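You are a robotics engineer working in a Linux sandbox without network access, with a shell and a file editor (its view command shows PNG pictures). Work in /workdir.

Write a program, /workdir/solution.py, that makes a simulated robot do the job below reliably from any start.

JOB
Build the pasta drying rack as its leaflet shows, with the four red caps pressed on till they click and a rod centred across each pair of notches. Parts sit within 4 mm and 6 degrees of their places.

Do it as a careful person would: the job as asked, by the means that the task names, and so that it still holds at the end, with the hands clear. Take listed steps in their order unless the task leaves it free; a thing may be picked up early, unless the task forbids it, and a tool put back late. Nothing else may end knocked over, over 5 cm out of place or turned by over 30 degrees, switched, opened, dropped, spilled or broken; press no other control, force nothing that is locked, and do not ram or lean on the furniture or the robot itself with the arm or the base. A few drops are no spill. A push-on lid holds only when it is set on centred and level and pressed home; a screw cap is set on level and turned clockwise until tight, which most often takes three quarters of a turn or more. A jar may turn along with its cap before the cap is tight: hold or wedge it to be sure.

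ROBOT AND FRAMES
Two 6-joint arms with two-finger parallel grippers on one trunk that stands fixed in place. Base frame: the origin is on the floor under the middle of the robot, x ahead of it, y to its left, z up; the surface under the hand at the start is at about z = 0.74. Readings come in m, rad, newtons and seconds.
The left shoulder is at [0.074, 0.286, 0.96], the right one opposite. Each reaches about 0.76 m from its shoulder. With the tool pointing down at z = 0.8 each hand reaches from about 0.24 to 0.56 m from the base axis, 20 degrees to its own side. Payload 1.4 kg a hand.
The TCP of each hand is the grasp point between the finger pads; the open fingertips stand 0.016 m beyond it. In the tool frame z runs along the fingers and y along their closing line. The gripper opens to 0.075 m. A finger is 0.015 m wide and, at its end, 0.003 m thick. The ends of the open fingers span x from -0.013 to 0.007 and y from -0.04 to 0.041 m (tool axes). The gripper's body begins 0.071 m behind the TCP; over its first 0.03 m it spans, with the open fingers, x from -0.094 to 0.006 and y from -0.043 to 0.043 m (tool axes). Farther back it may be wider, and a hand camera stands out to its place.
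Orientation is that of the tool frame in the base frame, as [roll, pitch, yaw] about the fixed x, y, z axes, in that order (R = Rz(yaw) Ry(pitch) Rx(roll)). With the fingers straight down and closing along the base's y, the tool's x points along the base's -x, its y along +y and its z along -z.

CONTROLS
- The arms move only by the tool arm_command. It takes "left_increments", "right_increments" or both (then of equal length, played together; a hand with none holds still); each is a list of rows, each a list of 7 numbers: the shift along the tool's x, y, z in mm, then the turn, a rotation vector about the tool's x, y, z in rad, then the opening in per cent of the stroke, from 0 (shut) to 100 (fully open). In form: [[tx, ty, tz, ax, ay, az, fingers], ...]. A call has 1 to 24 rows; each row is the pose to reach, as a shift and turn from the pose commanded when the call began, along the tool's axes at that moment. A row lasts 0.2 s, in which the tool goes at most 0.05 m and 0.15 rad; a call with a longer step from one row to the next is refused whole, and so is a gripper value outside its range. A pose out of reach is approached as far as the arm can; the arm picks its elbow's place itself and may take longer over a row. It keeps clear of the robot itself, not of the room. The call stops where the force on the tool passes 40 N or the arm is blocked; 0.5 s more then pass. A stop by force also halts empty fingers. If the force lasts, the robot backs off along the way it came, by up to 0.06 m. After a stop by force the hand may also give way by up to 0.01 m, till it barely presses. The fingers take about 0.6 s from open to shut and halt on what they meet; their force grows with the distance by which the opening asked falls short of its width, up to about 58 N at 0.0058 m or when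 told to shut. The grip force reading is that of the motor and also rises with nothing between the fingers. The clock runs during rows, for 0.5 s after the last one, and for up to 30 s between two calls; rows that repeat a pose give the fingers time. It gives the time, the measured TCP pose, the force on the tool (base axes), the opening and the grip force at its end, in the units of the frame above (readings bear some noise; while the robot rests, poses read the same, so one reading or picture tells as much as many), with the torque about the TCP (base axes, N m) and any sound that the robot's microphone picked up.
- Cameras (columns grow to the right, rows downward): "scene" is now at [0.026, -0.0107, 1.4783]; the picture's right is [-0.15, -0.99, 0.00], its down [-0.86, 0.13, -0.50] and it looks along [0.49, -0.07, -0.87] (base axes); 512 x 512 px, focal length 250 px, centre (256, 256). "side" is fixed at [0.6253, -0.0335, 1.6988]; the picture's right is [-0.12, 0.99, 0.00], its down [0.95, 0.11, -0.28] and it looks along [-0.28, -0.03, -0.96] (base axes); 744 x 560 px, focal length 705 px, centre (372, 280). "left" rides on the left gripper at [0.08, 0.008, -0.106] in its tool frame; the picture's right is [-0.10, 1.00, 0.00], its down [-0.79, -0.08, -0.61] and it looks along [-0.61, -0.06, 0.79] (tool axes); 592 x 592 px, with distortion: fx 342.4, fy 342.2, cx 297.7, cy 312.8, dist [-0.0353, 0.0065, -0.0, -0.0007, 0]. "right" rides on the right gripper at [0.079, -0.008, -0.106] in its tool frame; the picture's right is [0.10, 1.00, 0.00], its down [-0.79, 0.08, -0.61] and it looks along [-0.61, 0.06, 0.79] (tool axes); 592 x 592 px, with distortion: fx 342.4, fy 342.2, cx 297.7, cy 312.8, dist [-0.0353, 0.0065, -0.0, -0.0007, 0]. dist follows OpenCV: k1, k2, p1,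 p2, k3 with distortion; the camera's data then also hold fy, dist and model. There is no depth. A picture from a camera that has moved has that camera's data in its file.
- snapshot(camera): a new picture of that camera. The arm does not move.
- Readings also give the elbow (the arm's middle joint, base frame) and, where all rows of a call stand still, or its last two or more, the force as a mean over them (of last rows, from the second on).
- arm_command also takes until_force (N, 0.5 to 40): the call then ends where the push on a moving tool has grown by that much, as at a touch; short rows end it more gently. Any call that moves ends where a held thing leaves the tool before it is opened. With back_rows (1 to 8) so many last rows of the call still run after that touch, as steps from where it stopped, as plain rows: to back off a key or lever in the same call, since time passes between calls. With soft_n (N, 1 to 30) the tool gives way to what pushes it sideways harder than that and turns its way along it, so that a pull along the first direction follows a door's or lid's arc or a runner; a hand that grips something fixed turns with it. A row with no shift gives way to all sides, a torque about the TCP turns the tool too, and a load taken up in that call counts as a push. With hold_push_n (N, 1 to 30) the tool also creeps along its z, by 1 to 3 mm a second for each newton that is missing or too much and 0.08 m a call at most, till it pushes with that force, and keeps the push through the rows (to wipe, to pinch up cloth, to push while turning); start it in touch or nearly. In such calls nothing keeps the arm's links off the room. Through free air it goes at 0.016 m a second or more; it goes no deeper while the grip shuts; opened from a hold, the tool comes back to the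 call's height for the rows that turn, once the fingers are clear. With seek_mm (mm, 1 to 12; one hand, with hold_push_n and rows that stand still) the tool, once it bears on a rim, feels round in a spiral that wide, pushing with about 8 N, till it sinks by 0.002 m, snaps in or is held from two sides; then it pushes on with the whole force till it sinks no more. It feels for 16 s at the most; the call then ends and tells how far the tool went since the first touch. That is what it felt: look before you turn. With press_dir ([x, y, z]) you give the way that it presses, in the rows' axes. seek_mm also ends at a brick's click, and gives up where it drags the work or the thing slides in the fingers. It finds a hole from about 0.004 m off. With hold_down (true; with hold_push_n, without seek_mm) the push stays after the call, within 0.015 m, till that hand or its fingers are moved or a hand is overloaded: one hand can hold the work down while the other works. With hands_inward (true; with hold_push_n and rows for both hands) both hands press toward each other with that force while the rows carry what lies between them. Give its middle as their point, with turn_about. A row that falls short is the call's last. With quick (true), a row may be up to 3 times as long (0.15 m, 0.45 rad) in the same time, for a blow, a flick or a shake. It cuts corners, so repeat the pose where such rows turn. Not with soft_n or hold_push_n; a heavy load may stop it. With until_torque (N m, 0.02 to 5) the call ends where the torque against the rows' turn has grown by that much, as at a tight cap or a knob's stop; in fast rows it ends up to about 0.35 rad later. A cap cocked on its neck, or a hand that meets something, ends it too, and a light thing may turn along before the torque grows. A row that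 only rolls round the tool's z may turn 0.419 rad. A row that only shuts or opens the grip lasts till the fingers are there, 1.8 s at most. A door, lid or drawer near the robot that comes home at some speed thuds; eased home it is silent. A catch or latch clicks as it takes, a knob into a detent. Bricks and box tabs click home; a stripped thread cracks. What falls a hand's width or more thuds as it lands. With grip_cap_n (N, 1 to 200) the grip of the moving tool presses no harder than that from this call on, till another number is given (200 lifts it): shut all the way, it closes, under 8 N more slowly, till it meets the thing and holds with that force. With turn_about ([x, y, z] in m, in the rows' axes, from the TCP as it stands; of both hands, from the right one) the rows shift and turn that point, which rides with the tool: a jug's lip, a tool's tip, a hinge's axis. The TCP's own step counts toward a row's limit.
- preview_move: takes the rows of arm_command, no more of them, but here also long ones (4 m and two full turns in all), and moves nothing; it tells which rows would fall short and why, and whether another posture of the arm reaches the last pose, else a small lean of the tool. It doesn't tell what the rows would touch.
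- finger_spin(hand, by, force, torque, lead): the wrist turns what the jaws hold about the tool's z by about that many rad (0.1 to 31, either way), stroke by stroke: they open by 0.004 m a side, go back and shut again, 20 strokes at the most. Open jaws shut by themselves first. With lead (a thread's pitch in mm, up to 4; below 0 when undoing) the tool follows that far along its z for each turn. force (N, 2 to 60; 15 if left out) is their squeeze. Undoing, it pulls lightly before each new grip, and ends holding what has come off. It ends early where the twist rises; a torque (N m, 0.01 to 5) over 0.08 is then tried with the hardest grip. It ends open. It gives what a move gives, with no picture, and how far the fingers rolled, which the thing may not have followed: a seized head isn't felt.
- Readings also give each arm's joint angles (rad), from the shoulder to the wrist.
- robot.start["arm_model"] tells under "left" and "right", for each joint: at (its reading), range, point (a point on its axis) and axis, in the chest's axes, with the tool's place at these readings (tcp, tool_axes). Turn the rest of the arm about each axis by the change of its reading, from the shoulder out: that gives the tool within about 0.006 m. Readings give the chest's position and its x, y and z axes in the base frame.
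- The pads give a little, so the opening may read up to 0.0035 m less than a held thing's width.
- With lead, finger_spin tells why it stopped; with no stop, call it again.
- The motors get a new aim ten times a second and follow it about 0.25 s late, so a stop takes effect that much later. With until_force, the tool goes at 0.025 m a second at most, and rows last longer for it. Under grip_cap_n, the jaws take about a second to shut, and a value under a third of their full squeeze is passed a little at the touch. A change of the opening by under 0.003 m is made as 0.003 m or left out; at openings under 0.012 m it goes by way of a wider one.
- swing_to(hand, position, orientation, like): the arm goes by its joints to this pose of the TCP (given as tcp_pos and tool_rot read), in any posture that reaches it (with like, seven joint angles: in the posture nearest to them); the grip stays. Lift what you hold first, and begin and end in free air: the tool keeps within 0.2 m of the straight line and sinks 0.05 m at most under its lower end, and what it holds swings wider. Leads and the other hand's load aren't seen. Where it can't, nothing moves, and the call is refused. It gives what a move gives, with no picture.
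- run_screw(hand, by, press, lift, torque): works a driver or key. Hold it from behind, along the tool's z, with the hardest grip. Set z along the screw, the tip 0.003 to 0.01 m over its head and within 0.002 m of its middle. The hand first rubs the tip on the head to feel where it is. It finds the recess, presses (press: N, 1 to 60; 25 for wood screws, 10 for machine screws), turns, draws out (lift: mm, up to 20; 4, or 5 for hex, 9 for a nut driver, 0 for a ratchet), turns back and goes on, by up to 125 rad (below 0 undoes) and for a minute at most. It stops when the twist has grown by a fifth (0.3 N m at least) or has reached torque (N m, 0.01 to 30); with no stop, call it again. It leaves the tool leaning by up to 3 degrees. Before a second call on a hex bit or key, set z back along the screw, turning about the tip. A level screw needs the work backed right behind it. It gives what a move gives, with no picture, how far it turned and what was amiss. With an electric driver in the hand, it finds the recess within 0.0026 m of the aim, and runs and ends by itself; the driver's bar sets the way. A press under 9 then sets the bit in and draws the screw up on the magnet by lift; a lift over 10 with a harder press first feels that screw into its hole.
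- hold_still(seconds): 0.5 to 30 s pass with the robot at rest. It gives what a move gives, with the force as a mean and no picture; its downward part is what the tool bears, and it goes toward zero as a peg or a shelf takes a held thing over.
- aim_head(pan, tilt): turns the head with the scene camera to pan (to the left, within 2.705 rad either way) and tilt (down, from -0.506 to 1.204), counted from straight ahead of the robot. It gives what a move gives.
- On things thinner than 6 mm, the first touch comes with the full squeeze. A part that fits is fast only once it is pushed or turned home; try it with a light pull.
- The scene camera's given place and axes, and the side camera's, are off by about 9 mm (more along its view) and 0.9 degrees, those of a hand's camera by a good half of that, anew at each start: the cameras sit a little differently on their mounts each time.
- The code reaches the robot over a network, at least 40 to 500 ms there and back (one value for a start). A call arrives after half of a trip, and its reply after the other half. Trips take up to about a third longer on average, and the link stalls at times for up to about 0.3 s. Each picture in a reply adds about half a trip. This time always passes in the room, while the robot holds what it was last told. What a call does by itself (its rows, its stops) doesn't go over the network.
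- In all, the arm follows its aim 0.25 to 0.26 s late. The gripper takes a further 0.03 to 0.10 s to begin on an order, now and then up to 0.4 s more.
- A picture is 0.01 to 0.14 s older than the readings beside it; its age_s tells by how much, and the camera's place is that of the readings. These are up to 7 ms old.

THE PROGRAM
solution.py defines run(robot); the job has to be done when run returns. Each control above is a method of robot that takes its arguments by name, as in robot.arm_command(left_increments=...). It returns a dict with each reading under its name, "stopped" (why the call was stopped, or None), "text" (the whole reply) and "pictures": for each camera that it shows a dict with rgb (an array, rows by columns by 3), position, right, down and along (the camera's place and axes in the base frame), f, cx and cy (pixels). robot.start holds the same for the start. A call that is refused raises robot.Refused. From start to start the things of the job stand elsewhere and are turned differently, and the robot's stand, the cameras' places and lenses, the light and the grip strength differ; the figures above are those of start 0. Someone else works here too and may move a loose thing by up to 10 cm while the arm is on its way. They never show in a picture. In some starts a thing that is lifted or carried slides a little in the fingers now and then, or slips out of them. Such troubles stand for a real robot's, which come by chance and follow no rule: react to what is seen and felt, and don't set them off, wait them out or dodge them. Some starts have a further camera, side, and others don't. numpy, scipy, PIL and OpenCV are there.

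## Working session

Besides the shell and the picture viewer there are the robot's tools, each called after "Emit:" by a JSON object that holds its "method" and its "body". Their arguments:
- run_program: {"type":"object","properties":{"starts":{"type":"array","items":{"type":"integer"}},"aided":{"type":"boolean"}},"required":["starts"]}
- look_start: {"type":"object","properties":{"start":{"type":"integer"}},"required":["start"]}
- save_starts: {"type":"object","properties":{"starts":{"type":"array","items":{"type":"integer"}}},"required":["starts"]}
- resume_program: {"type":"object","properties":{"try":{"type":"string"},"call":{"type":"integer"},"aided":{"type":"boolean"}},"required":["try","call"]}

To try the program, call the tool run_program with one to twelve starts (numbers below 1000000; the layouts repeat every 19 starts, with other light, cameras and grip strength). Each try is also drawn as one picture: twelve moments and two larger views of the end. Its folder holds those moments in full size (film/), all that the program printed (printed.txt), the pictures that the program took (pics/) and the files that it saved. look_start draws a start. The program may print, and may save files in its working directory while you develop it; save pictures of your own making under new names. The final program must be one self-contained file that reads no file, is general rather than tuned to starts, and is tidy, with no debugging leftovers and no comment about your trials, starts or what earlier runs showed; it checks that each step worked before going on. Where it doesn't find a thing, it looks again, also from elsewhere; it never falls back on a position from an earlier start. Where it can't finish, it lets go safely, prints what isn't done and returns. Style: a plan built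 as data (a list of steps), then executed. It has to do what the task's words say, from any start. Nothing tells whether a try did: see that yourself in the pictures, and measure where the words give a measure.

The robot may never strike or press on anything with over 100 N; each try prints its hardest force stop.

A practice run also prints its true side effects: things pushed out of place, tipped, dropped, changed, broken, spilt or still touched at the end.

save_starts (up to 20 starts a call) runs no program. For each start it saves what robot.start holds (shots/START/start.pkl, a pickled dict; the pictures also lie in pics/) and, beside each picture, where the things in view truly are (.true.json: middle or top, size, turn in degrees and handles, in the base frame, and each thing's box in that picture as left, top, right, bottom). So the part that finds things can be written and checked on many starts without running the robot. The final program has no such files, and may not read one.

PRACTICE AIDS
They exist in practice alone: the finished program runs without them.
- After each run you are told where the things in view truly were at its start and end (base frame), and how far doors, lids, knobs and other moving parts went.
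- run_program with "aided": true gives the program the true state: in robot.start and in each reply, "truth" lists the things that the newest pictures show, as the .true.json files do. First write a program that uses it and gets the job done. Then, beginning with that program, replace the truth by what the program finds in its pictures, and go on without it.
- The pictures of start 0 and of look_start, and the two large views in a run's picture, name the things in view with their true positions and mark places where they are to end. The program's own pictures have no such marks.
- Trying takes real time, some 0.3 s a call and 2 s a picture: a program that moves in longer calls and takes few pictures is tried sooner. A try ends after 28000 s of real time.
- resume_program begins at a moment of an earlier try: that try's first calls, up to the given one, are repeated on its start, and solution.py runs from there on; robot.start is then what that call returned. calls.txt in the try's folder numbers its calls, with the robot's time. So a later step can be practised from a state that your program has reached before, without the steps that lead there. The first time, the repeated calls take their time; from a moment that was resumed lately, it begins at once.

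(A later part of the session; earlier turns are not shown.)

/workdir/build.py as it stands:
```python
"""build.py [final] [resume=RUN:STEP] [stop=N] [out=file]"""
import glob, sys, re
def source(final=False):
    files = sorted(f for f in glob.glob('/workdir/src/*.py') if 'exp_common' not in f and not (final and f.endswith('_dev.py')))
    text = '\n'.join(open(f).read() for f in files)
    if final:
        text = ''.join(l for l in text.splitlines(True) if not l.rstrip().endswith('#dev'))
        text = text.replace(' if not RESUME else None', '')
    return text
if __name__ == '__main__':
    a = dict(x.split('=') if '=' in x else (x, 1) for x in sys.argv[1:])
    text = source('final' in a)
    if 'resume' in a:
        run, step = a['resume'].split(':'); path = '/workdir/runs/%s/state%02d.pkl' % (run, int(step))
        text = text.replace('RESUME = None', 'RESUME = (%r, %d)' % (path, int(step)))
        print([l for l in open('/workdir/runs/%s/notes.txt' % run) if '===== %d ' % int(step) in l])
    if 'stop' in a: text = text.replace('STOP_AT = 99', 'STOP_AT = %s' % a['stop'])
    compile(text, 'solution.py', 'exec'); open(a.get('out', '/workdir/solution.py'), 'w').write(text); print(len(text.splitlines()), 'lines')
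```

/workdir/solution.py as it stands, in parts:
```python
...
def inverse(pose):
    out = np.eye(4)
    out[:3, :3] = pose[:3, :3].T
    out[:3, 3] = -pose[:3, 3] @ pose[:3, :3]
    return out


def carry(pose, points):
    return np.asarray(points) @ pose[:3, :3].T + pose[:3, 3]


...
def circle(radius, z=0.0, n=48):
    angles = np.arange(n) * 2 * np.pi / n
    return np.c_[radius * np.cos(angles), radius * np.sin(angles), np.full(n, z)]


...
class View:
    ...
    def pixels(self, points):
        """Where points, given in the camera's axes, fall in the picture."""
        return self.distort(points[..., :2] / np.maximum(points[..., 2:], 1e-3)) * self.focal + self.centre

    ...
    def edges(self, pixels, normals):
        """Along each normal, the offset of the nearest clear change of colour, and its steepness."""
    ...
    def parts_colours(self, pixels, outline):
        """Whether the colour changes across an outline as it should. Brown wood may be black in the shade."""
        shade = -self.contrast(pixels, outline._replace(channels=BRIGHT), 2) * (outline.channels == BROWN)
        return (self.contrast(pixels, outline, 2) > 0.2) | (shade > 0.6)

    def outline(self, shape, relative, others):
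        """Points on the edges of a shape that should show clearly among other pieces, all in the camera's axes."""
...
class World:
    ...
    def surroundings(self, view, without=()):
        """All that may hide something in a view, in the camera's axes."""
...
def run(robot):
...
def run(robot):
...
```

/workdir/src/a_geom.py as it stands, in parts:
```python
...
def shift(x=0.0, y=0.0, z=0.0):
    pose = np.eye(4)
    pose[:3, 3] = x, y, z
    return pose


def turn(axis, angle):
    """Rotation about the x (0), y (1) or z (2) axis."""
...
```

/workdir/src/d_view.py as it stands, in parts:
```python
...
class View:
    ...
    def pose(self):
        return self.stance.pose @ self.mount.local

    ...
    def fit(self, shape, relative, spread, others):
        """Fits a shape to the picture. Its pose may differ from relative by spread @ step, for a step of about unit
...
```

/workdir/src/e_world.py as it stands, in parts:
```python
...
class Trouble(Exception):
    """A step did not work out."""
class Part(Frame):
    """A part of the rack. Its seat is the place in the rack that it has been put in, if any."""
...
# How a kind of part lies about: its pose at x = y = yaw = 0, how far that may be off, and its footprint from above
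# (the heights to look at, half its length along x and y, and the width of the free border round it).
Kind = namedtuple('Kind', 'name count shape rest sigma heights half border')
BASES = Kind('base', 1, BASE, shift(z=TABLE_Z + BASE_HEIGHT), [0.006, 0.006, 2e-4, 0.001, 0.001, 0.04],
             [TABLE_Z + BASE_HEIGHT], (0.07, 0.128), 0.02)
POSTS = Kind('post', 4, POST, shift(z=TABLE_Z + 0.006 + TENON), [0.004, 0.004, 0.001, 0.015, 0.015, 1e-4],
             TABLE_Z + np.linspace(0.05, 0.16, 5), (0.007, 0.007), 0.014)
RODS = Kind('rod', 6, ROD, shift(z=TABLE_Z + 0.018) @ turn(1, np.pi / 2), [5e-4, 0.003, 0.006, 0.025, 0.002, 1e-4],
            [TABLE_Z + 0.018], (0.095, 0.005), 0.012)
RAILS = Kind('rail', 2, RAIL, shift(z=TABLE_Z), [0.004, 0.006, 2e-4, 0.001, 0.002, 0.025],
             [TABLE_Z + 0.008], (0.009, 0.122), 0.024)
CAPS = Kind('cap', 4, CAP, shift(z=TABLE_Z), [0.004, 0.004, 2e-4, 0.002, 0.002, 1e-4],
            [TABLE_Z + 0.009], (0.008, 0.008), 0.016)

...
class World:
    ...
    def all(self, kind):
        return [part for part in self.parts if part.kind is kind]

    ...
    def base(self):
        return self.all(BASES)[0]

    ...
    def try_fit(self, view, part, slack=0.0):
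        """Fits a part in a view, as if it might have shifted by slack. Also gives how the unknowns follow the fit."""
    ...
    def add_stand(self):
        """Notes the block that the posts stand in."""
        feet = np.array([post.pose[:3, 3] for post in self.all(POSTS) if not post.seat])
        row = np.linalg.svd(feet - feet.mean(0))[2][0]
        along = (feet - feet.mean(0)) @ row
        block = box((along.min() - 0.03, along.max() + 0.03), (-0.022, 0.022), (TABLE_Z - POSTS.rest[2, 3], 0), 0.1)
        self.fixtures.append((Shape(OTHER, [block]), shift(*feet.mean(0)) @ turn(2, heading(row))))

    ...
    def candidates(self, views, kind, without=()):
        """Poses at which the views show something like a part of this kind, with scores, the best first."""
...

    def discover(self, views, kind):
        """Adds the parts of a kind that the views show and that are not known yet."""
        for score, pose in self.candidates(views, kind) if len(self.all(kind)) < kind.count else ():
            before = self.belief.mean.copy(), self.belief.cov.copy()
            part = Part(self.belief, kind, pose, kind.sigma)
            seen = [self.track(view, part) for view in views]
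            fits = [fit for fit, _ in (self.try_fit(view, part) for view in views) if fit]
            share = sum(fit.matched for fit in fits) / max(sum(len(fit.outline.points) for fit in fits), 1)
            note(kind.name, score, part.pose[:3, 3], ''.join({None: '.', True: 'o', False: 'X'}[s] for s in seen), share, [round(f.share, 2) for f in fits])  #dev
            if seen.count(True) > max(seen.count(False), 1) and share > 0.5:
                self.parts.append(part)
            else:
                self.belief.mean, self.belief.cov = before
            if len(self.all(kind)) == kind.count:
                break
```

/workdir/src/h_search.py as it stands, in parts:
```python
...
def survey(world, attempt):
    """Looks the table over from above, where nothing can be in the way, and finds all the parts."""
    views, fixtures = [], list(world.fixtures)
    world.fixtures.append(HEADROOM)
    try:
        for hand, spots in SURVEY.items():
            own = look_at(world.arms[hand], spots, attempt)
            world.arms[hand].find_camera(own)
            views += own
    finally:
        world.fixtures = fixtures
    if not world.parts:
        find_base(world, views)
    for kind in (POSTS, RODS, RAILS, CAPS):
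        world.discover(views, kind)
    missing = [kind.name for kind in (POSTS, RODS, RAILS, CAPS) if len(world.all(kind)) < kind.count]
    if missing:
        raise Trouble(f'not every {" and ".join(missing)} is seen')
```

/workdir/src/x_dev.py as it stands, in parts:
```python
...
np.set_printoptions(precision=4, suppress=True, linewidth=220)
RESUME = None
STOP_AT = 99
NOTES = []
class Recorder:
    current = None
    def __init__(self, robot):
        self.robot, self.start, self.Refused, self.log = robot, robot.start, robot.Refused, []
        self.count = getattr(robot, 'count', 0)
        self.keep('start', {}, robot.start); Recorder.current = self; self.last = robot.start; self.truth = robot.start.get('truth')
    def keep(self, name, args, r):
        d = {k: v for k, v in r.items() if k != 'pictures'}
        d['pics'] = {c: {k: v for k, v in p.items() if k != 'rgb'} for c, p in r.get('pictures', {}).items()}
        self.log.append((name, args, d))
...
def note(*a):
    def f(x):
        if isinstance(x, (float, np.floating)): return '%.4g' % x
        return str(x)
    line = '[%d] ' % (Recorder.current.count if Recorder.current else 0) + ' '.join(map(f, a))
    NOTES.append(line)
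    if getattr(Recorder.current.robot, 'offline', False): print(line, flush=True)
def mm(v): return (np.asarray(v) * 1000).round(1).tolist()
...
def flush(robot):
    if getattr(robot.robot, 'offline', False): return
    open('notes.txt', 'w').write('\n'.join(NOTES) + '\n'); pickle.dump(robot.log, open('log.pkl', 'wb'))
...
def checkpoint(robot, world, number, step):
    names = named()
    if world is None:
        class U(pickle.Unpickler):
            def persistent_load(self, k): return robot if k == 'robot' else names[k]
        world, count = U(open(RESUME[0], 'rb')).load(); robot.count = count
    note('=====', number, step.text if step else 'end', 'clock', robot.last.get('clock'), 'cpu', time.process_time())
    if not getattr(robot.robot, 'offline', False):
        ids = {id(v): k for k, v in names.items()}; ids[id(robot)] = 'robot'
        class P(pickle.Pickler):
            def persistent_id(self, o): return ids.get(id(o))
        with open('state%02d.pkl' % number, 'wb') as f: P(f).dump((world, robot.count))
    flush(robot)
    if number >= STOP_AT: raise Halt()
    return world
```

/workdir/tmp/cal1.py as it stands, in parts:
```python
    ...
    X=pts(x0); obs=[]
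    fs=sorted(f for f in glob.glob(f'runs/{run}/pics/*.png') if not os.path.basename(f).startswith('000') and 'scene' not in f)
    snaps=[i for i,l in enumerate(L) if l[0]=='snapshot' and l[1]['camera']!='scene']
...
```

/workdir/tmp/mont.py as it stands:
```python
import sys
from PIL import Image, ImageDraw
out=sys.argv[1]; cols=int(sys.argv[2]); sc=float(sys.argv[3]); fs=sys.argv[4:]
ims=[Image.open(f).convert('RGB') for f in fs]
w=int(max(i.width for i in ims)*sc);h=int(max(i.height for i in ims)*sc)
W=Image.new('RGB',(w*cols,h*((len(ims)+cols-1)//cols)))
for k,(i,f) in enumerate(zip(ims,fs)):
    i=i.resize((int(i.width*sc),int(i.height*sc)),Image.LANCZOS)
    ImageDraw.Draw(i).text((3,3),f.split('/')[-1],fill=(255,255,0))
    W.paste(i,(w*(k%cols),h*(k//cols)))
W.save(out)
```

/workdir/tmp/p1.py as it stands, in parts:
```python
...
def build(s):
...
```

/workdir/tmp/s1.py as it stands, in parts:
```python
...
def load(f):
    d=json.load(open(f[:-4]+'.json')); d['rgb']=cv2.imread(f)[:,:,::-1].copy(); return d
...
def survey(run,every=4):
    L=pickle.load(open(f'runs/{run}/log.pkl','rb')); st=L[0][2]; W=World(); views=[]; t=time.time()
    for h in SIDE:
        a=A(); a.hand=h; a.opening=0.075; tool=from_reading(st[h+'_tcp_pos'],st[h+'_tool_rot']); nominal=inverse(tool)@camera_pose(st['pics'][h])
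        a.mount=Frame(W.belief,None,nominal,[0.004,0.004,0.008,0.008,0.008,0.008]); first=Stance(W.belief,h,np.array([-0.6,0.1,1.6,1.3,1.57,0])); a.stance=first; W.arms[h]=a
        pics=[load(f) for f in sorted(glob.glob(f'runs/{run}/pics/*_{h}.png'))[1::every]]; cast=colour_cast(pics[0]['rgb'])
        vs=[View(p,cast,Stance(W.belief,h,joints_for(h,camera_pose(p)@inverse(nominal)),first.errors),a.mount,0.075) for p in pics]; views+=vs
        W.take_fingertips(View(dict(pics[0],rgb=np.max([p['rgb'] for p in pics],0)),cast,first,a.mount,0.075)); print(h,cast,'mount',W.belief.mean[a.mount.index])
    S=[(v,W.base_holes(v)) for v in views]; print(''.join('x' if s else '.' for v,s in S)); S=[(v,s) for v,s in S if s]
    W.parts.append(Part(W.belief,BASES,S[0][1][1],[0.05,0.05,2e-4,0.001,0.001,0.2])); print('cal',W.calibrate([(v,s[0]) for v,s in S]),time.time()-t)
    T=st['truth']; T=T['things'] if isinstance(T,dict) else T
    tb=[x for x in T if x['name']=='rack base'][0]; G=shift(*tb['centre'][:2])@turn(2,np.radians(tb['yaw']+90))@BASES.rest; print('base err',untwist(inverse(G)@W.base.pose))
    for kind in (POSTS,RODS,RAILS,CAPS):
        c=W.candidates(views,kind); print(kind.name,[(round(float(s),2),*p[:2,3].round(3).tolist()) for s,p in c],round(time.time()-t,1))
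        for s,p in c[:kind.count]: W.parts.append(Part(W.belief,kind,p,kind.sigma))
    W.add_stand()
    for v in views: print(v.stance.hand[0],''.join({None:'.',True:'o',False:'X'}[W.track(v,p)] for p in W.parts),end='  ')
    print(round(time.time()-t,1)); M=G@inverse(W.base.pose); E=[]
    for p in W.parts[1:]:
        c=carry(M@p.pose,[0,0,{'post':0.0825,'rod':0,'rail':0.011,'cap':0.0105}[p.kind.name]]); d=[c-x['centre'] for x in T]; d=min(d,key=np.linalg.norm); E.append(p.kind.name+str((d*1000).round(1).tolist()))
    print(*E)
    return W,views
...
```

Emit:
{"method": "run_program", "body": {"starts": [0,8], "aided": true}}

```text
start 0: the program crashed; ended at 1 s after 1 calls; force stops 0; side effects: none; picture: runs/008_start0/film.png
truly, at the start (base frame, m): rack base middle [0.454, -0.064, 0.754], turned -90.0 degrees; rack post middle [0.373, -0.328, 0.848], turned -80.0 degrees; rack post middle [0.424, -0.318, 0.848], turned -80.0 degrees; rack post middle [0.475, -0.309, 0.848], turned -80.0 degrees; rack post middle [0.526, -0.299, 0.848], turned -80.0 degrees; notched rail middle [0.352, -0.084, 0.751], turned -91.0 degrees; notched rail middle [0.258, -0.04, 0.751], turned -77.0 degrees; drying rod middle [0.418, 0.234, 0.758], turned -95.0 degrees; drying rod middle [0.416, 0.207, 0.758], turned -95.0 degrees; drying rod middle [0.413, 0.18, 0.758], turned -95.0 degrees; drying rod middle [0.411, 0.153, 0.758], turned -95.0 degrees; drying rod middle [0.409, 0.126, 0.758], turned -95.0 degrees; drying rod middle [0.406, 0.099, 0.758], turned -95.0 degrees; post cap middle [0.233, -0.236, 0.75], turned 161.0 degrees; post cap middle [0.282, -0.227, 0.75], turned 61.0 degrees; post cap middle [0.249, -0.303, 0.75], turned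 89.0 degrees
truly, at the end (base frame, m): rack base middle [0.454, -0.064, 0.754], turned -90.0 degrees; rack post middle [0.373, -0.328, 0.848], turned -80.0 degrees; rack post middle [0.424, -0.318, 0.848], turned -80.0 degrees; rack post middle [0.475, -0.309, 0.848], turned -80.0 degrees; rack post middle [0.526, -0.299, 0.848], turned -80.0 degrees; notched rail middle [0.352, -0.084, 0.751], turned -91.0 degrees; notched rail middle [0.258, -0.04, 0.751], turned -77.0 degrees; drying rod middle [0.418, 0.234, 0.758], turned -95.0 degrees; drying rod middle [0.416, 0.207, 0.758], turned -95.0 degrees; drying rod middle [0.413, 0.18, 0.758], turned -95.0 degrees; drying rod middle [0.411, 0.153, 0.758], turned -95.0 degrees; drying rod middle [0.409, 0.126, 0.758], turned -95.0 degrees; drying rod middle [0.406, 0.099, 0.758], turned -95.0 degrees; post cap middle [0.233, -0.236, 0.75], turned 161.0 degrees; post cap middle [0.282, -0.227, 0.75], turned 61.0 degrees; post cap middle [0.249, -0.303, 0.75], turned 89.0 degrees
Traceback (most recent call last):
  File "solution.py", line 1348, in run
    real_run(robot)
    ~~~~~~~~^^^^^^^
  File "solution.py", line 1335, in run
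    world = wake(robot) if not RESUME else None
            ~~~~^^^^^^^
  File "solution.py", line 1317, in wake
    arm.swing(arm.q - [0, 0.2, 0, 0, 0, 0])
    ~~~~~~~~~^^^^^^^^^^^^^^^^^^^^^^^^^^^^^^
  File "solution.py", line 946, in swing
    self.take_reading(self.robot.swing_to(hand=self.hand, position=pose[:3, 3].tolist(),
                      ~~~~~~~~~~~~~~~~~~~^^^^^^^^^^^^^^^^^^^^^^^^^^^^^^^^^^^^^^^^^^^^^^^
  File "solution.py", line 1266, in call
    r = getattr(self.robot, name)(**args); self.keep(name, args, r); self.count += 1; self.last = r
                                                                     ^^^^^^^^^^^^^^^
TypeError: unsupported operand type(s) for +=: 'function' and 'int'

During handling of the above exception, another exception occurred:

Traceback (most recent call last):
  File "solution.py", line 1352, in run
    note(traceback.format_exc()); print(traceback.format_exc()[-700:])
    ~~~~^^^^^^^^^^^^^^^^^^^^^^^^
  File "solution.py", line 1274, in note
    line = '[%d] ' % (Recorder.current.count if Recorder.current else 0) + ' '.join(map(f, a))
           ~~~~~~~~^~~~~~~~~~~~~~~~~~~~~~~~~~~~~~~~~~~~~~~~~~~~~~~~~~~~~
TypeError: %d format: a real number is required, not function

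start 8: the program crashed; ended at 1 s after 1 calls; force stops 0; side effects: none; picture: runs/008_start8/film.png
truly, at the start (base frame, m): rack base middle [0.507, -0.14, 0.754], turned -87.0 degrees; rack post middle [0.432, -0.315, 0.848], turned -90.0 degrees; rack post middle [0.484, -0.315, 0.848], turned -90.0 degrees; rack post middle [0.536, -0.315, 0.848], turned -90.0 degrees; rack post middle [0.588, -0.315, 0.848], turned -90.0 degrees; notched rail middle [0.405, -0.13, 0.751], turned -90.0 degrees; notched rail middle [0.332, -0.081, 0.751], turned -101.0 degrees; drying rod middle [0.489, 0.176, 0.758], turned -79.0 degrees; drying rod middle [0.495, 0.15, 0.758], turned -79.0 degrees; drying rod middle [0.5, 0.123, 0.758], turned -79.0 degrees; drying rod middle [0.505, 0.097, 0.758], turned -79.0 degrees; drying rod middle [0.51, 0.07, 0.758], turned -79.0 degrees; drying rod middle [0.516, 0.044, 0.758], turned -79.0 degrees; post cap middle [0.332, -0.33, 0.75], turned 142.0 degrees; post cap middle [0.379, -0.302, 0.75], turned 4.0 degrees; post cap middle [0.589, -0.382, 0.75], turned 50.0 degrees
truly, at the end (base frame, m): rack base middle [0.507, -0.14, 0.754], turned -87.0 degrees; rack post middle [0.432, -0.315, 0.848], turned -90.0 degrees; rack post middle [0.484, -0.315, 0.848], turned -90.0 degrees; rack post middle [0.536, -0.315, 0.848], turned -90.0 degrees; rack post middle [0.588, -0.315, 0.848], turned -90.0 degrees; notched rail middle [0.405, -0.13, 0.751], turned -90.0 degrees; notched rail middle [0.332, -0.081, 0.751], turned -101.0 degrees; drying rod middle [0.489, 0.176, 0.758], turned -79.0 degrees; drying rod middle [0.495, 0.15, 0.758], turned -79.0 degrees; drying rod middle [0.5, 0.123, 0.758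], turned -79.0 degrees; drying rod middle [0.505, 0.097, 0.758], turned -79.0 degrees; drying rod middle [0.51, 0.07, 0.758], turned -79.0 degrees; drying rod middle [0.516, 0.044, 0.758], turned -79.0 degrees; post cap middle [0.332, -0.33, 0.75], turned 142.0 degrees; post cap middle [0.379, -0.302, 0.75], turned 4.0 degrees; post cap middle [0.589, -0.382, 0.75], turned 50.0 degrees
Traceback (most recent call last):
  File "solution.py", line 1348, in run
    real_run(robot)
    ~~~~~~~~^^^^^^^
  File "solution.py", line 1335, in run
    world = wake(robot) if not RESUME else None
            ~~~~^^^^^^^
  File "solution.py", line 1317, in wake
    arm.swing(arm.q - [0, 0.2, 0, 0, 0, 0])
    ~~~~~~~~~^^^^^^^^^^^^^^^^^^^^^^^^^^^^^^
  File "solution.py", line 946, in swing
    self.take_reading(self.robot.swing_to(hand=self.hand, position=pose[:3, 3].tolist(),
                      ~~~~~~~~~~~~~~~~~~~^^^^^^^^^^^^^^^^^^^^^^^^^^^^^^^^^^^^^^^^^^^^^^^
  File "solution.py", line 1266, in call
    r = getattr(self.robot, name)(**args); self.keep(name, args, r); self.count += 1; self.last = r
                                                                     ^^^^^^^^^^^^^^^
TypeError: unsupported operand type(s) for +=: 'function' and 'int'

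During handling of the above exception, another exception occurred:

Traceback (most recent call last):
  File "solution.py", line 1352, in run
    note(traceback.format_exc()); print(traceback.format_exc()[-700:])
    ~~~~^^^^^^^^^^^^^^^^^^^^^^^^
  File "solution.py", line 1274, in note
    line = '[%d] ' % (Recorder.current.count if Recorder.current else 0) + ' '.join(map(f, a))
           ~~~~~~~~^~~~~~~~~~~~~~~~~~~~~~~~~~~~~~~~~~~~~~~~~~~~~~~~~~~~~
TypeError: %d format: a real number is required, not function
```

```bash
cd /workdir; sed -i "s/self.count = getattr(robot, 'count', 0)/self.count = 0; self.offline = type(robot).__name__ == 'Replay'/; s/getattr(Recorder.current.robot, 'offline', False)/Recorder.current.offline/; s/getattr(robot.robot, 'offline', False)/robot.offline/" src/x_dev.py
cat > replay.py <<'EOF'
"""replay.py RUN [from step] [stop step] : runs the present source on the replies recorded in a run.  env OV=n1,n2 saves overlays"""
import sys, os, glob, json, pickle, cv2
sys.path.insert(0, '/workdir'); import build
G = {'__name__': 'sol'}
def setup(own=None):
    open('/tmp/sol.py', 'w').write(open(own).read() if own else build.source()); exec(compile(open('/tmp/sol.py').read(), '/tmp/sol.py', 'exec'), G)
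class Replay:
    class Refused(Exception): pass
    def __init__(self, run):
        self.dir = '/workdir/runs/' + run; self.log = pickle.load(open(self.dir + '/log.pkl', 'rb'))
        self.files = sorted(glob.glob(self.dir + '/pics/*.png'), key=lambda f: int(os.path.basename(f).split('_')[0])); self.first = int(open(self.dir + '/notes.txt').readline().split(']')[0][1:]) if 'RESUME = None' not in open(self.dir + '/solution.py').read() else 0
        snaps = [k for k, l in enumerate(self.log) if k and l[2]['pics']]; files = self.files[len(self.files) - len(snaps):]; self.file = dict(zip(snaps, files))
        self.start = self.reply(0)
    def reply(self, k):
        r = dict(self.log[k][2]); r['pictures'] = {c: dict(p) for c, p in r['pics'].items()}
        if k in self.file:
            for p in r['pictures'].values(): p['rgb'] = cv2.imread(self.file[k])[:, :, ::-1].copy()
        return r
    def __getattr__(self, name):
        def call(**a):
            k = G['Recorder'].current.count + 1 - self.first
            if k >= len(self.log) or self.log[k][0] != name: print('DIVERGED at', k + self.first, name); raise G['Halt']()
            return self.reply(k)
        return call
def overlay(W, view, parts=None, scale=2):
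    np = G['np']; inverse, carry = G['inverse'], G['carry']
    im = cv2.resize((255 * (view.rgb[..., ::-1] / 255) ** 0.6).astype('uint8'), None, fx=scale, fy=scale, interpolation=cv2.INTER_CUBIC)
    for p in parts or W.parts:
        rel = inverse(view.pose) @ p.pose; o = view.outline(p.shape, rel, W.surroundings(view, [p]))
        if not len(o.points): continue
        px = view.pixels(carry(rel, o.points)); off, st = view.edges(px, o.normals); c = view.parts_colours(px + o.normals * off[:, None], o)
        for a, e, s, k in zip(px, off, st, c):
            col = (0, 255, 0) if abs(e) < 0.8 and s > 2.5 and k > 0.2 else (255, 255, 0) if abs(e) < 0.8 and s > 2.5 else (255, 0, 255)
            cv2.circle(im, tuple(((a + 0.5) * scale * 16 - 8).astype(int)), int(14 * scale ** 0.3), col, -1, cv2.LINE_AA, 4)
    return im
def play(run, first=0, stop=99):
    if first: G['RESUME'] = ('/workdir/runs/%s/state%02d.pkl' % (run, first), first)
    else: G['RESUME'] = None
    G['STOP_AT'] = stop; G['run'](Replay(run))
def hook(wanted):
    track = G['World'].track
    def tracked(self, view, part, *a, **k):
        r = track(self, view, part, *a, **k); n = G['Recorder'].current.count
        if n in wanted: cv2.imwrite('/workdir/tmp/ov%d.png' % n, overlay(self, view, scale=int(os.environ.get('SC', 2))))
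        return r
    G['World'].track = tracked
if __name__ == '__main__':
    setup('/workdir/runs/%s/solution.py' % sys.argv[1] if os.environ.get('OWN') else None)
    if os.environ.get('OV'): hook([int(x) for x in os.environ['OV'].split(',')])
    play(sys.argv[1], *map(int, sys.argv[2:]))
EOF
python3 build.py
```

```text
1353 lines
```

Emit:
{"method": "run_program", "body": {"starts": [0], "aided": true}}

```text
start 0: the program ran to its end; ended at 125 s after 70 calls; force stops 0; side effects: none; picture: runs/009_start0/film.png
truly, at the start (base frame, m): rack base middle [0.454, -0.064, 0.754], turned -90.0 degrees; rack post middle [0.373, -0.328, 0.848], turned -80.0 degrees; rack post middle [0.424, -0.318, 0.848], turned -80.0 degrees; rack post middle [0.475, -0.309, 0.848], turned -80.0 degrees; rack post middle [0.526, -0.299, 0.848], turned -80.0 degrees; notched rail middle [0.352, -0.084, 0.751], turned -91.0 degrees; notched rail middle [0.258, -0.04, 0.751], turned -77.0 degrees; drying rod middle [0.418, 0.234, 0.758], turned -95.0 degrees; drying rod middle [0.416, 0.207, 0.758], turned -95.0 degrees; drying rod middle [0.413, 0.18, 0.758], turned -95.0 degrees; drying rod middle [0.411, 0.153, 0.758], turned -95.0 degrees; drying rod middle [0.409, 0.126, 0.758], turned -95.0 degrees; drying rod middle [0.406, 0.099, 0.758], turned -95.0 degrees; post cap middle [0.233, -0.236, 0.75], turned 161.0 degrees; post cap middle [0.282, -0.227, 0.75], turned 61.0 degrees; post cap middle [0.249, -0.303, 0.75], turned 89.0 degrees
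truly, at the end (base frame, m): rack base middle [0.454, -0.064, 0.754], turned -90.0 degrees; rack post middle [0.373, -0.328, 0.848], turned -80.0 degrees; rack post middle [0.424, -0.318, 0.848], turned -80.0 degrees; rack post middle [0.475, -0.309, 0.848], turned -80.0 degrees; rack post middle [0.526, -0.299, 0.848], turned -80.0 degrees; notched rail middle [0.352, -0.084, 0.751], turned -91.0 degrees; notched rail middle [0.258, -0.04, 0.751], turned -77.0 degrees; drying rod middle [0.418, 0.234, 0.758], turned -95.0 degrees; drying rod middle [0.416, 0.207, 0.758], turned -95.0 degrees; drying rod middle [0.413, 0.18, 0.758], turned -95.0 degrees; drying rod middle [0.411, 0.153, 0.758], turned -95.0 degrees; drying rod middle [0.409, 0.126, 0.758], turned -95.0 degrees; drying rod middle [0.406, 0.099, 0.758], turned -95.0 degrees; post cap middle [0.233, -0.236, 0.75], turned 161.0 degrees; post cap middle [0.282, -0.227, 0.75], turned 61.0 degrees; post cap middle [0.249, -0.303, 0.75], turned 89.0 degrees
find the parts: not every post is seen
```

```bash
cd /workdir; cut -c1-200 runs/009_start0/notes.txt; ls runs/009_start0 runs/009_start0/pics | head -30; python3 tmp/mont.py tmp/m.png 4 0.6 $(ls runs/009_start0/pics/*.png | grep -v '/000_' | head -16)
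```

```text
[2] ===== 0 find the parts clock 1.8 cpu 0.3869
[36] sightings ['r', 'r', 'r', 'r', 'r', 'l', 'l', 'l', 'l', 'l', 'l']
[36] post 0.5518 [ 0.3716 -0.3306  0.7672] oooXo...ooo..ooo 0.6925 [np.float64(0.73), np.float64(0.65), np.float64(0.52), np.float64(0.5), np.float64(0.79), np.float64(0.79), np.float64(0.58), np.floa
[36] post 0.5179 [ 0.5257 -0.3045  0.767 ] oooXX.ooo.oooooo 0.6772 [np.float64(0.61), np.float64(0.57), np.float64(0.52), np.float64(0.45), np.float64(0.57), np.float64(0.76), np.float64(0.8), np.floa
[36] post 0.4139 [ 0.4771 -0.3138  0.7693] XoXXX.XXX.XXo.oX 0.5709 [np.float64(0.34), np.float64(0.43), np.float64(0.31), np.float64(0.31), np.float64(0.4), np.float64(0.65), np.float64(0.83), np.floa
[36] post 0.3681 [ 0.4236 -0.3218  0.768 ] oooXo.X.o.oXoXoo 0.5892 [np.float64(0.49), np.float64(0.52), np.float64(0.52), np.float64(0.37), np.float64(0.52), np.float64(0.6), np.float64(0.75), np.floa
[36] rod 0.8554 [0.4096 0.0963 0.7577] .oXXoooooXoooooo 0.7286 [np.float64(0.98), np.float64(0.28), np.float64(0.24), np.float64(0.58), np.float64(0.81), np.float64(0.92), np.float64(1.0), np.float64(
[36] rod 0.7643 [0.4109 0.124  0.7586] .oXXXooooXoooooo 0.7137 [np.float64(0.54), np.float64(0.28), np.float64(0.26), np.float64(0.31), np.float64(0.68), np.float64(0.79), np.float64(0.67), np.float64
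[36] rod 0.748 [0.4226 0.2318 0.7576] ..oXoooooX.ooooo 0.7748 [np.float64(0.48), np.float64(0.41), np.float64(0.61), np.float64(0.86), np.float64(0.92), np.float64(0.96), np.float64(0.94), np.float64(
[36] rod 0.7318 [0.4138 0.1509 0.7584] .XXXXooooXoooooo 0.7437 [np.float64(0.5), np.float64(0.3), np.float64(0.32), np.float64(0.34), np.float64(0.61), np.float64(0.74), np.float64(0.76), np.float64(0
[36] rod 0.7159 [0.4163 0.1779 0.7582] .oXXXXoooXoooooo 0.7021 [np.float64(0.52), np.float64(0.25), np.float64(0.26), np.float64(0.21), np.float64(0.51), np.float64(0.74), np.float64(0.74), np.float64
[36] rod 0.6954 [0.4189 0.2051 0.7575] .....ooooXoooooo 0.8167 [np.float64(0.69), np.float64(0.73), np.float64(0.96), np.float64(0.76), np.float64(0.88), np.float64(0.97), np.float64(0.79), np.float64
[36] rail 0.8872 [ 0.351  -0.0859  0.74  ] oooooooooXoooooo 0.8864 [np.float64(0.9), np.float64(0.94), np.float64(0.89), np.float64(0.93), np.float64(0.96), np.float64(0.96), np.float64(0.9), np.float
[36] rail 0.8728 [ 0.2574 -0.0406  0.74  ] ooooooo.oooooooo 0.8707 [np.float64(0.91), np.float64(0.92), np.float64(0.9), np.float64(0.93), np.float64(0.97), np.float64(0.89), np.float64(0.71), np.floa
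[36] cap 0.9115 [ 0.2797 -0.2281  0.7398] oooooo..oXo..ooo 0.9716 [np.float64(1.0), np.float64(1.0), np.float64(1.0), np.float64(1.0), np.float64(1.0), np.float64(0.98), np.float64(1.0), np.float64(0.
[36] cap 0.9107 [0.3804 0.285  0.7398] ...oooX.XX.XX... 0.3423 [np.float64(0.87), np.float64(0.89), np.float64(0.75), np.float64(0.64), np.float64(0.58), np.float64(0.0), np.float64(0.04), np.float64(
[36] cap 0.8688 [ 0.2305 -0.2365  0.7398] .ooo.o..oXo.oooo 0.9487 [np.float64(0.98), np.float64(1.0), np.float64(1.0), np.float64(1.0), np.float64(1.0), np.float64(0.29), np.float64(1.0), np.float64(1
[36] cap 0.8379 [ 0.246  -0.304   0.7398] .o.o....oXo.oooo 0.9577 [np.float64(1.0), np.float64(1.0), np.float64(1.0), np.float64(0.29), np.float64(1.0), np.float64(1.0), np.float64(1.0), np.float64(1.
[36] cap 0.7741 [ 0.5958 -0.2081  0.7399] ooo.oooooXo.oooo 0.9521 [np.float64(0.96), np.float64(0.88), np.float64(0.97), np.float64(0.93), np.float64(1.0), np.float64(1.0), np.float64(1.0), np.float64
[36] TROUBLE find the parts not every post is seen
[70] post 0.6021 [ 0.4721 -0.312   0.7675] oooooo.oo.oo.ooo 0.7656 [np.float64(0.67), np.float64(0.66), np.float64(0.77), np.float64(0.71), np.float64(0.81), np.float64(0.77), np.float64(0.82), np.flo
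[70] ===== 1 end clock None cpu 19.32
runs/009_start0:
calls.txt
film
film.png
log.pkl
notes.txt
pics
printed.txt
solution.py
state00.pkl
state01.pkl

runs/009_start0/pics:
000_left.json
000_left.png
000_right.json
000_right.png
000_scene.json
000_scene.png
000_side.json
000_side.png
006_right.json
006_right.png
008_right.json
008_right.png
011_right.json
011_right.png
013_right.json
013_right.png
016_right.json
```

View /workdir/tmp/m.png

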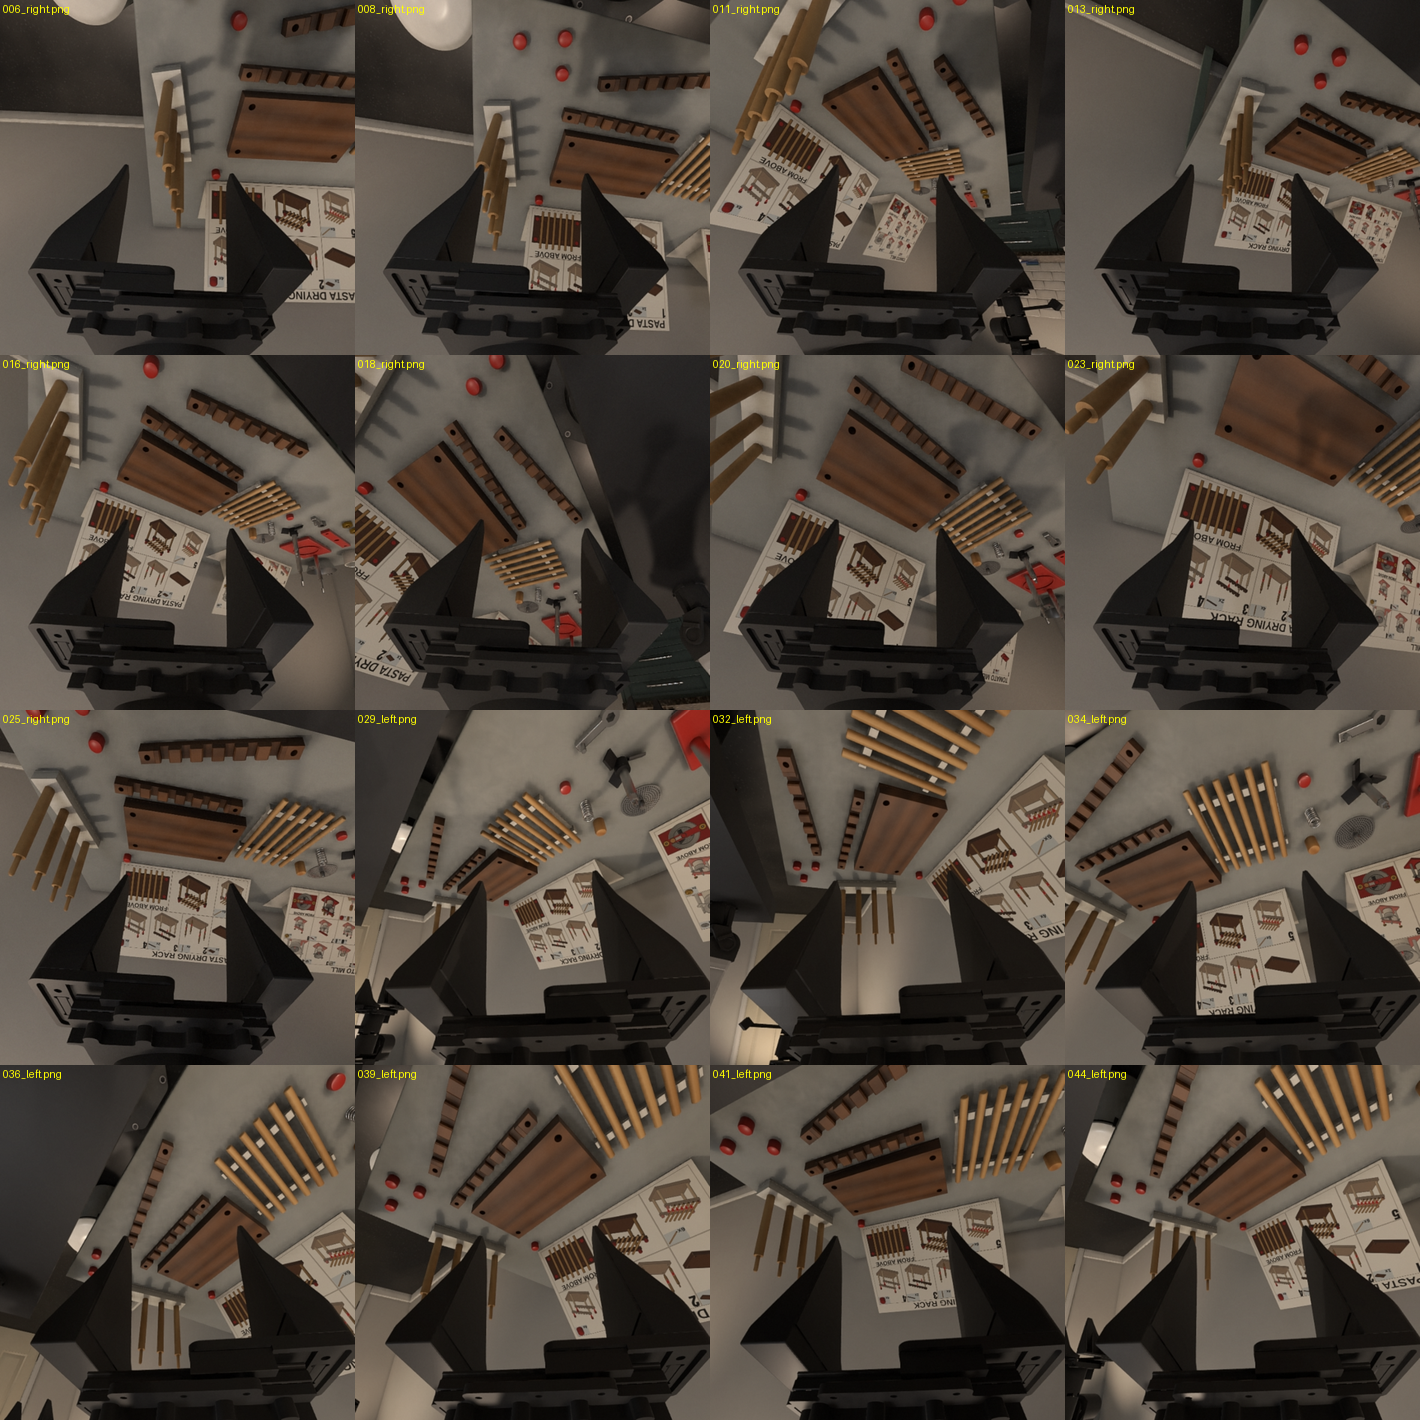

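```bash
cd /workdir; python3 - <<'EOF'
p='/workdir/src/e_world.py'; s=open(p).read()
s=s[:s.index("    def discover(")]
s+='''    def agreement(self, views, part):
        """The share of a part's outline that the views bear out."""
        fits = [fit for fit, _ in (self.try_fit(view, part) for view in views) if fit]
        return sum(fit.matched for fit in fits) / max(sum(len(fit.outline.points) for fit in fits), 40)

    def discover(self, views, kind):
        """Adds the parts of a kind that the views show and that are not known yet. They are tried together, as they
        hide each other."""
        wanted, known = kind.count - len(self.all(kind)), list(self.parts)
        poses = [pose for _, pose in self.candidates(views, kind)] if wanted else []
        before = self.belief.mean.copy(), self.belief.cov.copy()
        while poses:
            new = [Part(self.belief, kind, pose, kind.sigma) for pose in poses[:wanted]]
            self.parts = known + new
            for view in views:
                seen = [self.track(view, part) for part in new]  #dev
                note(view.stance.hand[0], ''.join({None: '.', True: 'o', False: 'X'}[s] for s in seen)) if VERBOSE else 0; continue  #dev
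                for part in new:
                    self.track(view, part)
            shares = [self.agreement(views, part) for part in new]
            note(kind.name, *[(mm(part.pose[:3, 3]), round(float(share), 2)) for part, share in zip(new, shares)])  #dev
            if min(shares) > kind.agreement:
                return
            del poses[np.argmin(shares)]
            (self.belief.mean, self.belief.cov), self.parts = (array.copy() for array in before), known
'''
s=s.replace("""# (the heights to look at, half its length along x and y, and the width of the free border round it).
Kind = namedtuple('Kind', 'name count shape rest sigma heights half border')""","""# (the heights to look at, half its length along x and y, and the width of the free border round it), and how much of
# its outline must show for it to be believed.
Kind = namedtuple('Kind', 'name count shape rest sigma heights half border agreement')""")
s=s.replace("(0.07, 0.128), 0.02)","(0.07, 0.128), 0.02, 0.55)").replace("(0.007, 0.007), 0.014)","(0.007, 0.007), 0.014, 0.5)").replace("(0.095, 0.005), 0.012)","(0.095, 0.005), 0.012, 0.55)").replace("(0.009, 0.122), 0.024)","(0.009, 0.122), 0.024, 0.6)").replace("(0.008, 0.008), 0.016)","(0.008, 0.008), 0.016, 0.75)")
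open(p,'w').write(s)
p='/workdir/src/h_search.py'; s=open(p).read()
s=s.replace("""        raise Trouble(f'not every {" and ".join(missing)} is seen')
""","""        raise Trouble(f'not every {" and ".join(missing)} is seen')
    world.add_stand()
    truth_check(world)  #dev
""")
open(p,'w').write(s)
p='/workdir/src/x_dev.py'; s=open(p).read()
s=s.replace("NOTES = []","NOTES = []\nVERBOSE = os.environ.get('V')").replace("'clock', robot.last.get('clock')","'clock', [l[2]['clock'] for l in robot.log if 'clock' in l[2]][-1]")
s+='''
def truth_check(world, parts=None):
    T = Recorder.current.truth
    if not T: return
    T = T['things'] if isinstance(T, dict) else T
    tb = [x for x in T if x['name'] == 'rack base']
    M = shift(*tb[0]['centre'][:2]) @ turn(2, np.radians((tb[0]['yaw'] + 180) % 180 - 90)) @ BASES.rest @ inverse(world.base.pose) if tb else np.eye(4)
    out = []
    for p in parts or world.parts[1:]:
        c = carry(M @ p.pose, [0, 0, {'post': 0.0825, 'rod': 0, 'rail': 0.011, 'cap': 0.0105, 'base': -0.014}[p.kind.name]])
        out.append(p.kind.name + str(mm(min([c - x['centre'] for x in T], key=np.linalg.norm))))
    note('truth', *out)
'''
open(p,'w').write(s)
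EOF
V=1 python3 replay.py 009_start0 | cut -c1-400 | tr '\n' ' ' | sed 's/\[36\]//g'
```

```text
[2] ===== 0 find the parts clock 1.8 cpu 0.5829  sightings ['r', 'r', 'r', 'r', 'r', 'l', 'l', 'l', 'l', 'l', 'l']  r oooo  r oooo  r oooo  r oooo  r oooo  r ....  r .ooX  r .oo.  r oooo  l o..X  l oooo  l .ooX  l .ooo  l oo.X  l oooo  l ooXo  post ([370.8, -330.7, 766.8], 0.76) ([524.9, -304.4, 766.6], 0.8) ([473.5, -313.2, 766.6], 0.76) ([424.2, -322.2, 767.8], 0.66)  r ......  r o.ooo.  r Xo....  r oo....  r ooXo..  r ooooXo  r oooooo  r oooooo  r oooooo  l oooooo  l X.XXoo  l ooXXoo  l oooooo  l oooooo  l oooooo  l oooooo  rod ([407.8, 96.7, 757.1], 0.82) ([421.6, 231.4, 757.7], 0.85) ([410.1, 123.7, 758.5], 0.77) ([412.6, 150.8, 758.4], 0.78) ([415.6, 177.6, 758.2], 0.78) ([418.7, 204.5, 757.6], 0.82)  r oo  r oo  r oo  r oo  r oo  r oo  r oo  r o.  r oo  l oo  l oo  l oo  l oo  l oo  l oo  l oo  rail ([351.0, -86.6, 739.9], 0.91) ([257.0, -41.8, 740.0], 0.87)  r .o..  r .ooo  r .oo.  r oooo  r oo..  r ooo.  r o...  r ....  r Xooo  l XXXo  l .ooo  l X...  l X.oo  l .ooo  l .ooo  l .ooo  cap ([380.0, 285.7, 739.4], 0.36) ([280.5, -228.7, 739.9], 1.0) ([231.3, -237.2, 739.9], 0.99) ([247.1, -304.8, 739.7], 0.97)  r o..o  r oooo  r oo.o  r ooo.  r o..o  r oo.o  r ...o  r ...o  r oooo  l XXoo  l oooo  l ...o  l .ooo  l oooo  l oooo  l oooo  cap ([279.8, -229.0, 739.9], 1.0) ([230.5, -237.6, 739.9], 0.99) ([246.3, -305.1, 739.8], 1.0) ([596.3, -207.9, 739.8], 0.97)  truth post[-2.0, 0.4, 2.1] post[-0.6, -1.4, 1.7] post[-1.0, -0.5, 1.7] post[-0.8, -0.6, 2.9] rod[1.8, 1.0, -0.7] rod[3.3, 0.7, -0.3] rod[1.1, 1.0, 0.7] rod[1.5, 1.0, 0.6] rod[2.4, 0.8, 0.3] rod[2.5, 0.8, -0.4] rail[-0.6, 0.3, 0.2] rail[-0.6, 1.1, 0.5] cap[-1.5, 0.6, 0.6] cap[-1.7, 1.0, 0.7] cap[-1.8, 0.5, 0.5] cap[71.1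, 94.2, -97.8]  ===== 1 end clock 53.9 cpu 25.25 
```

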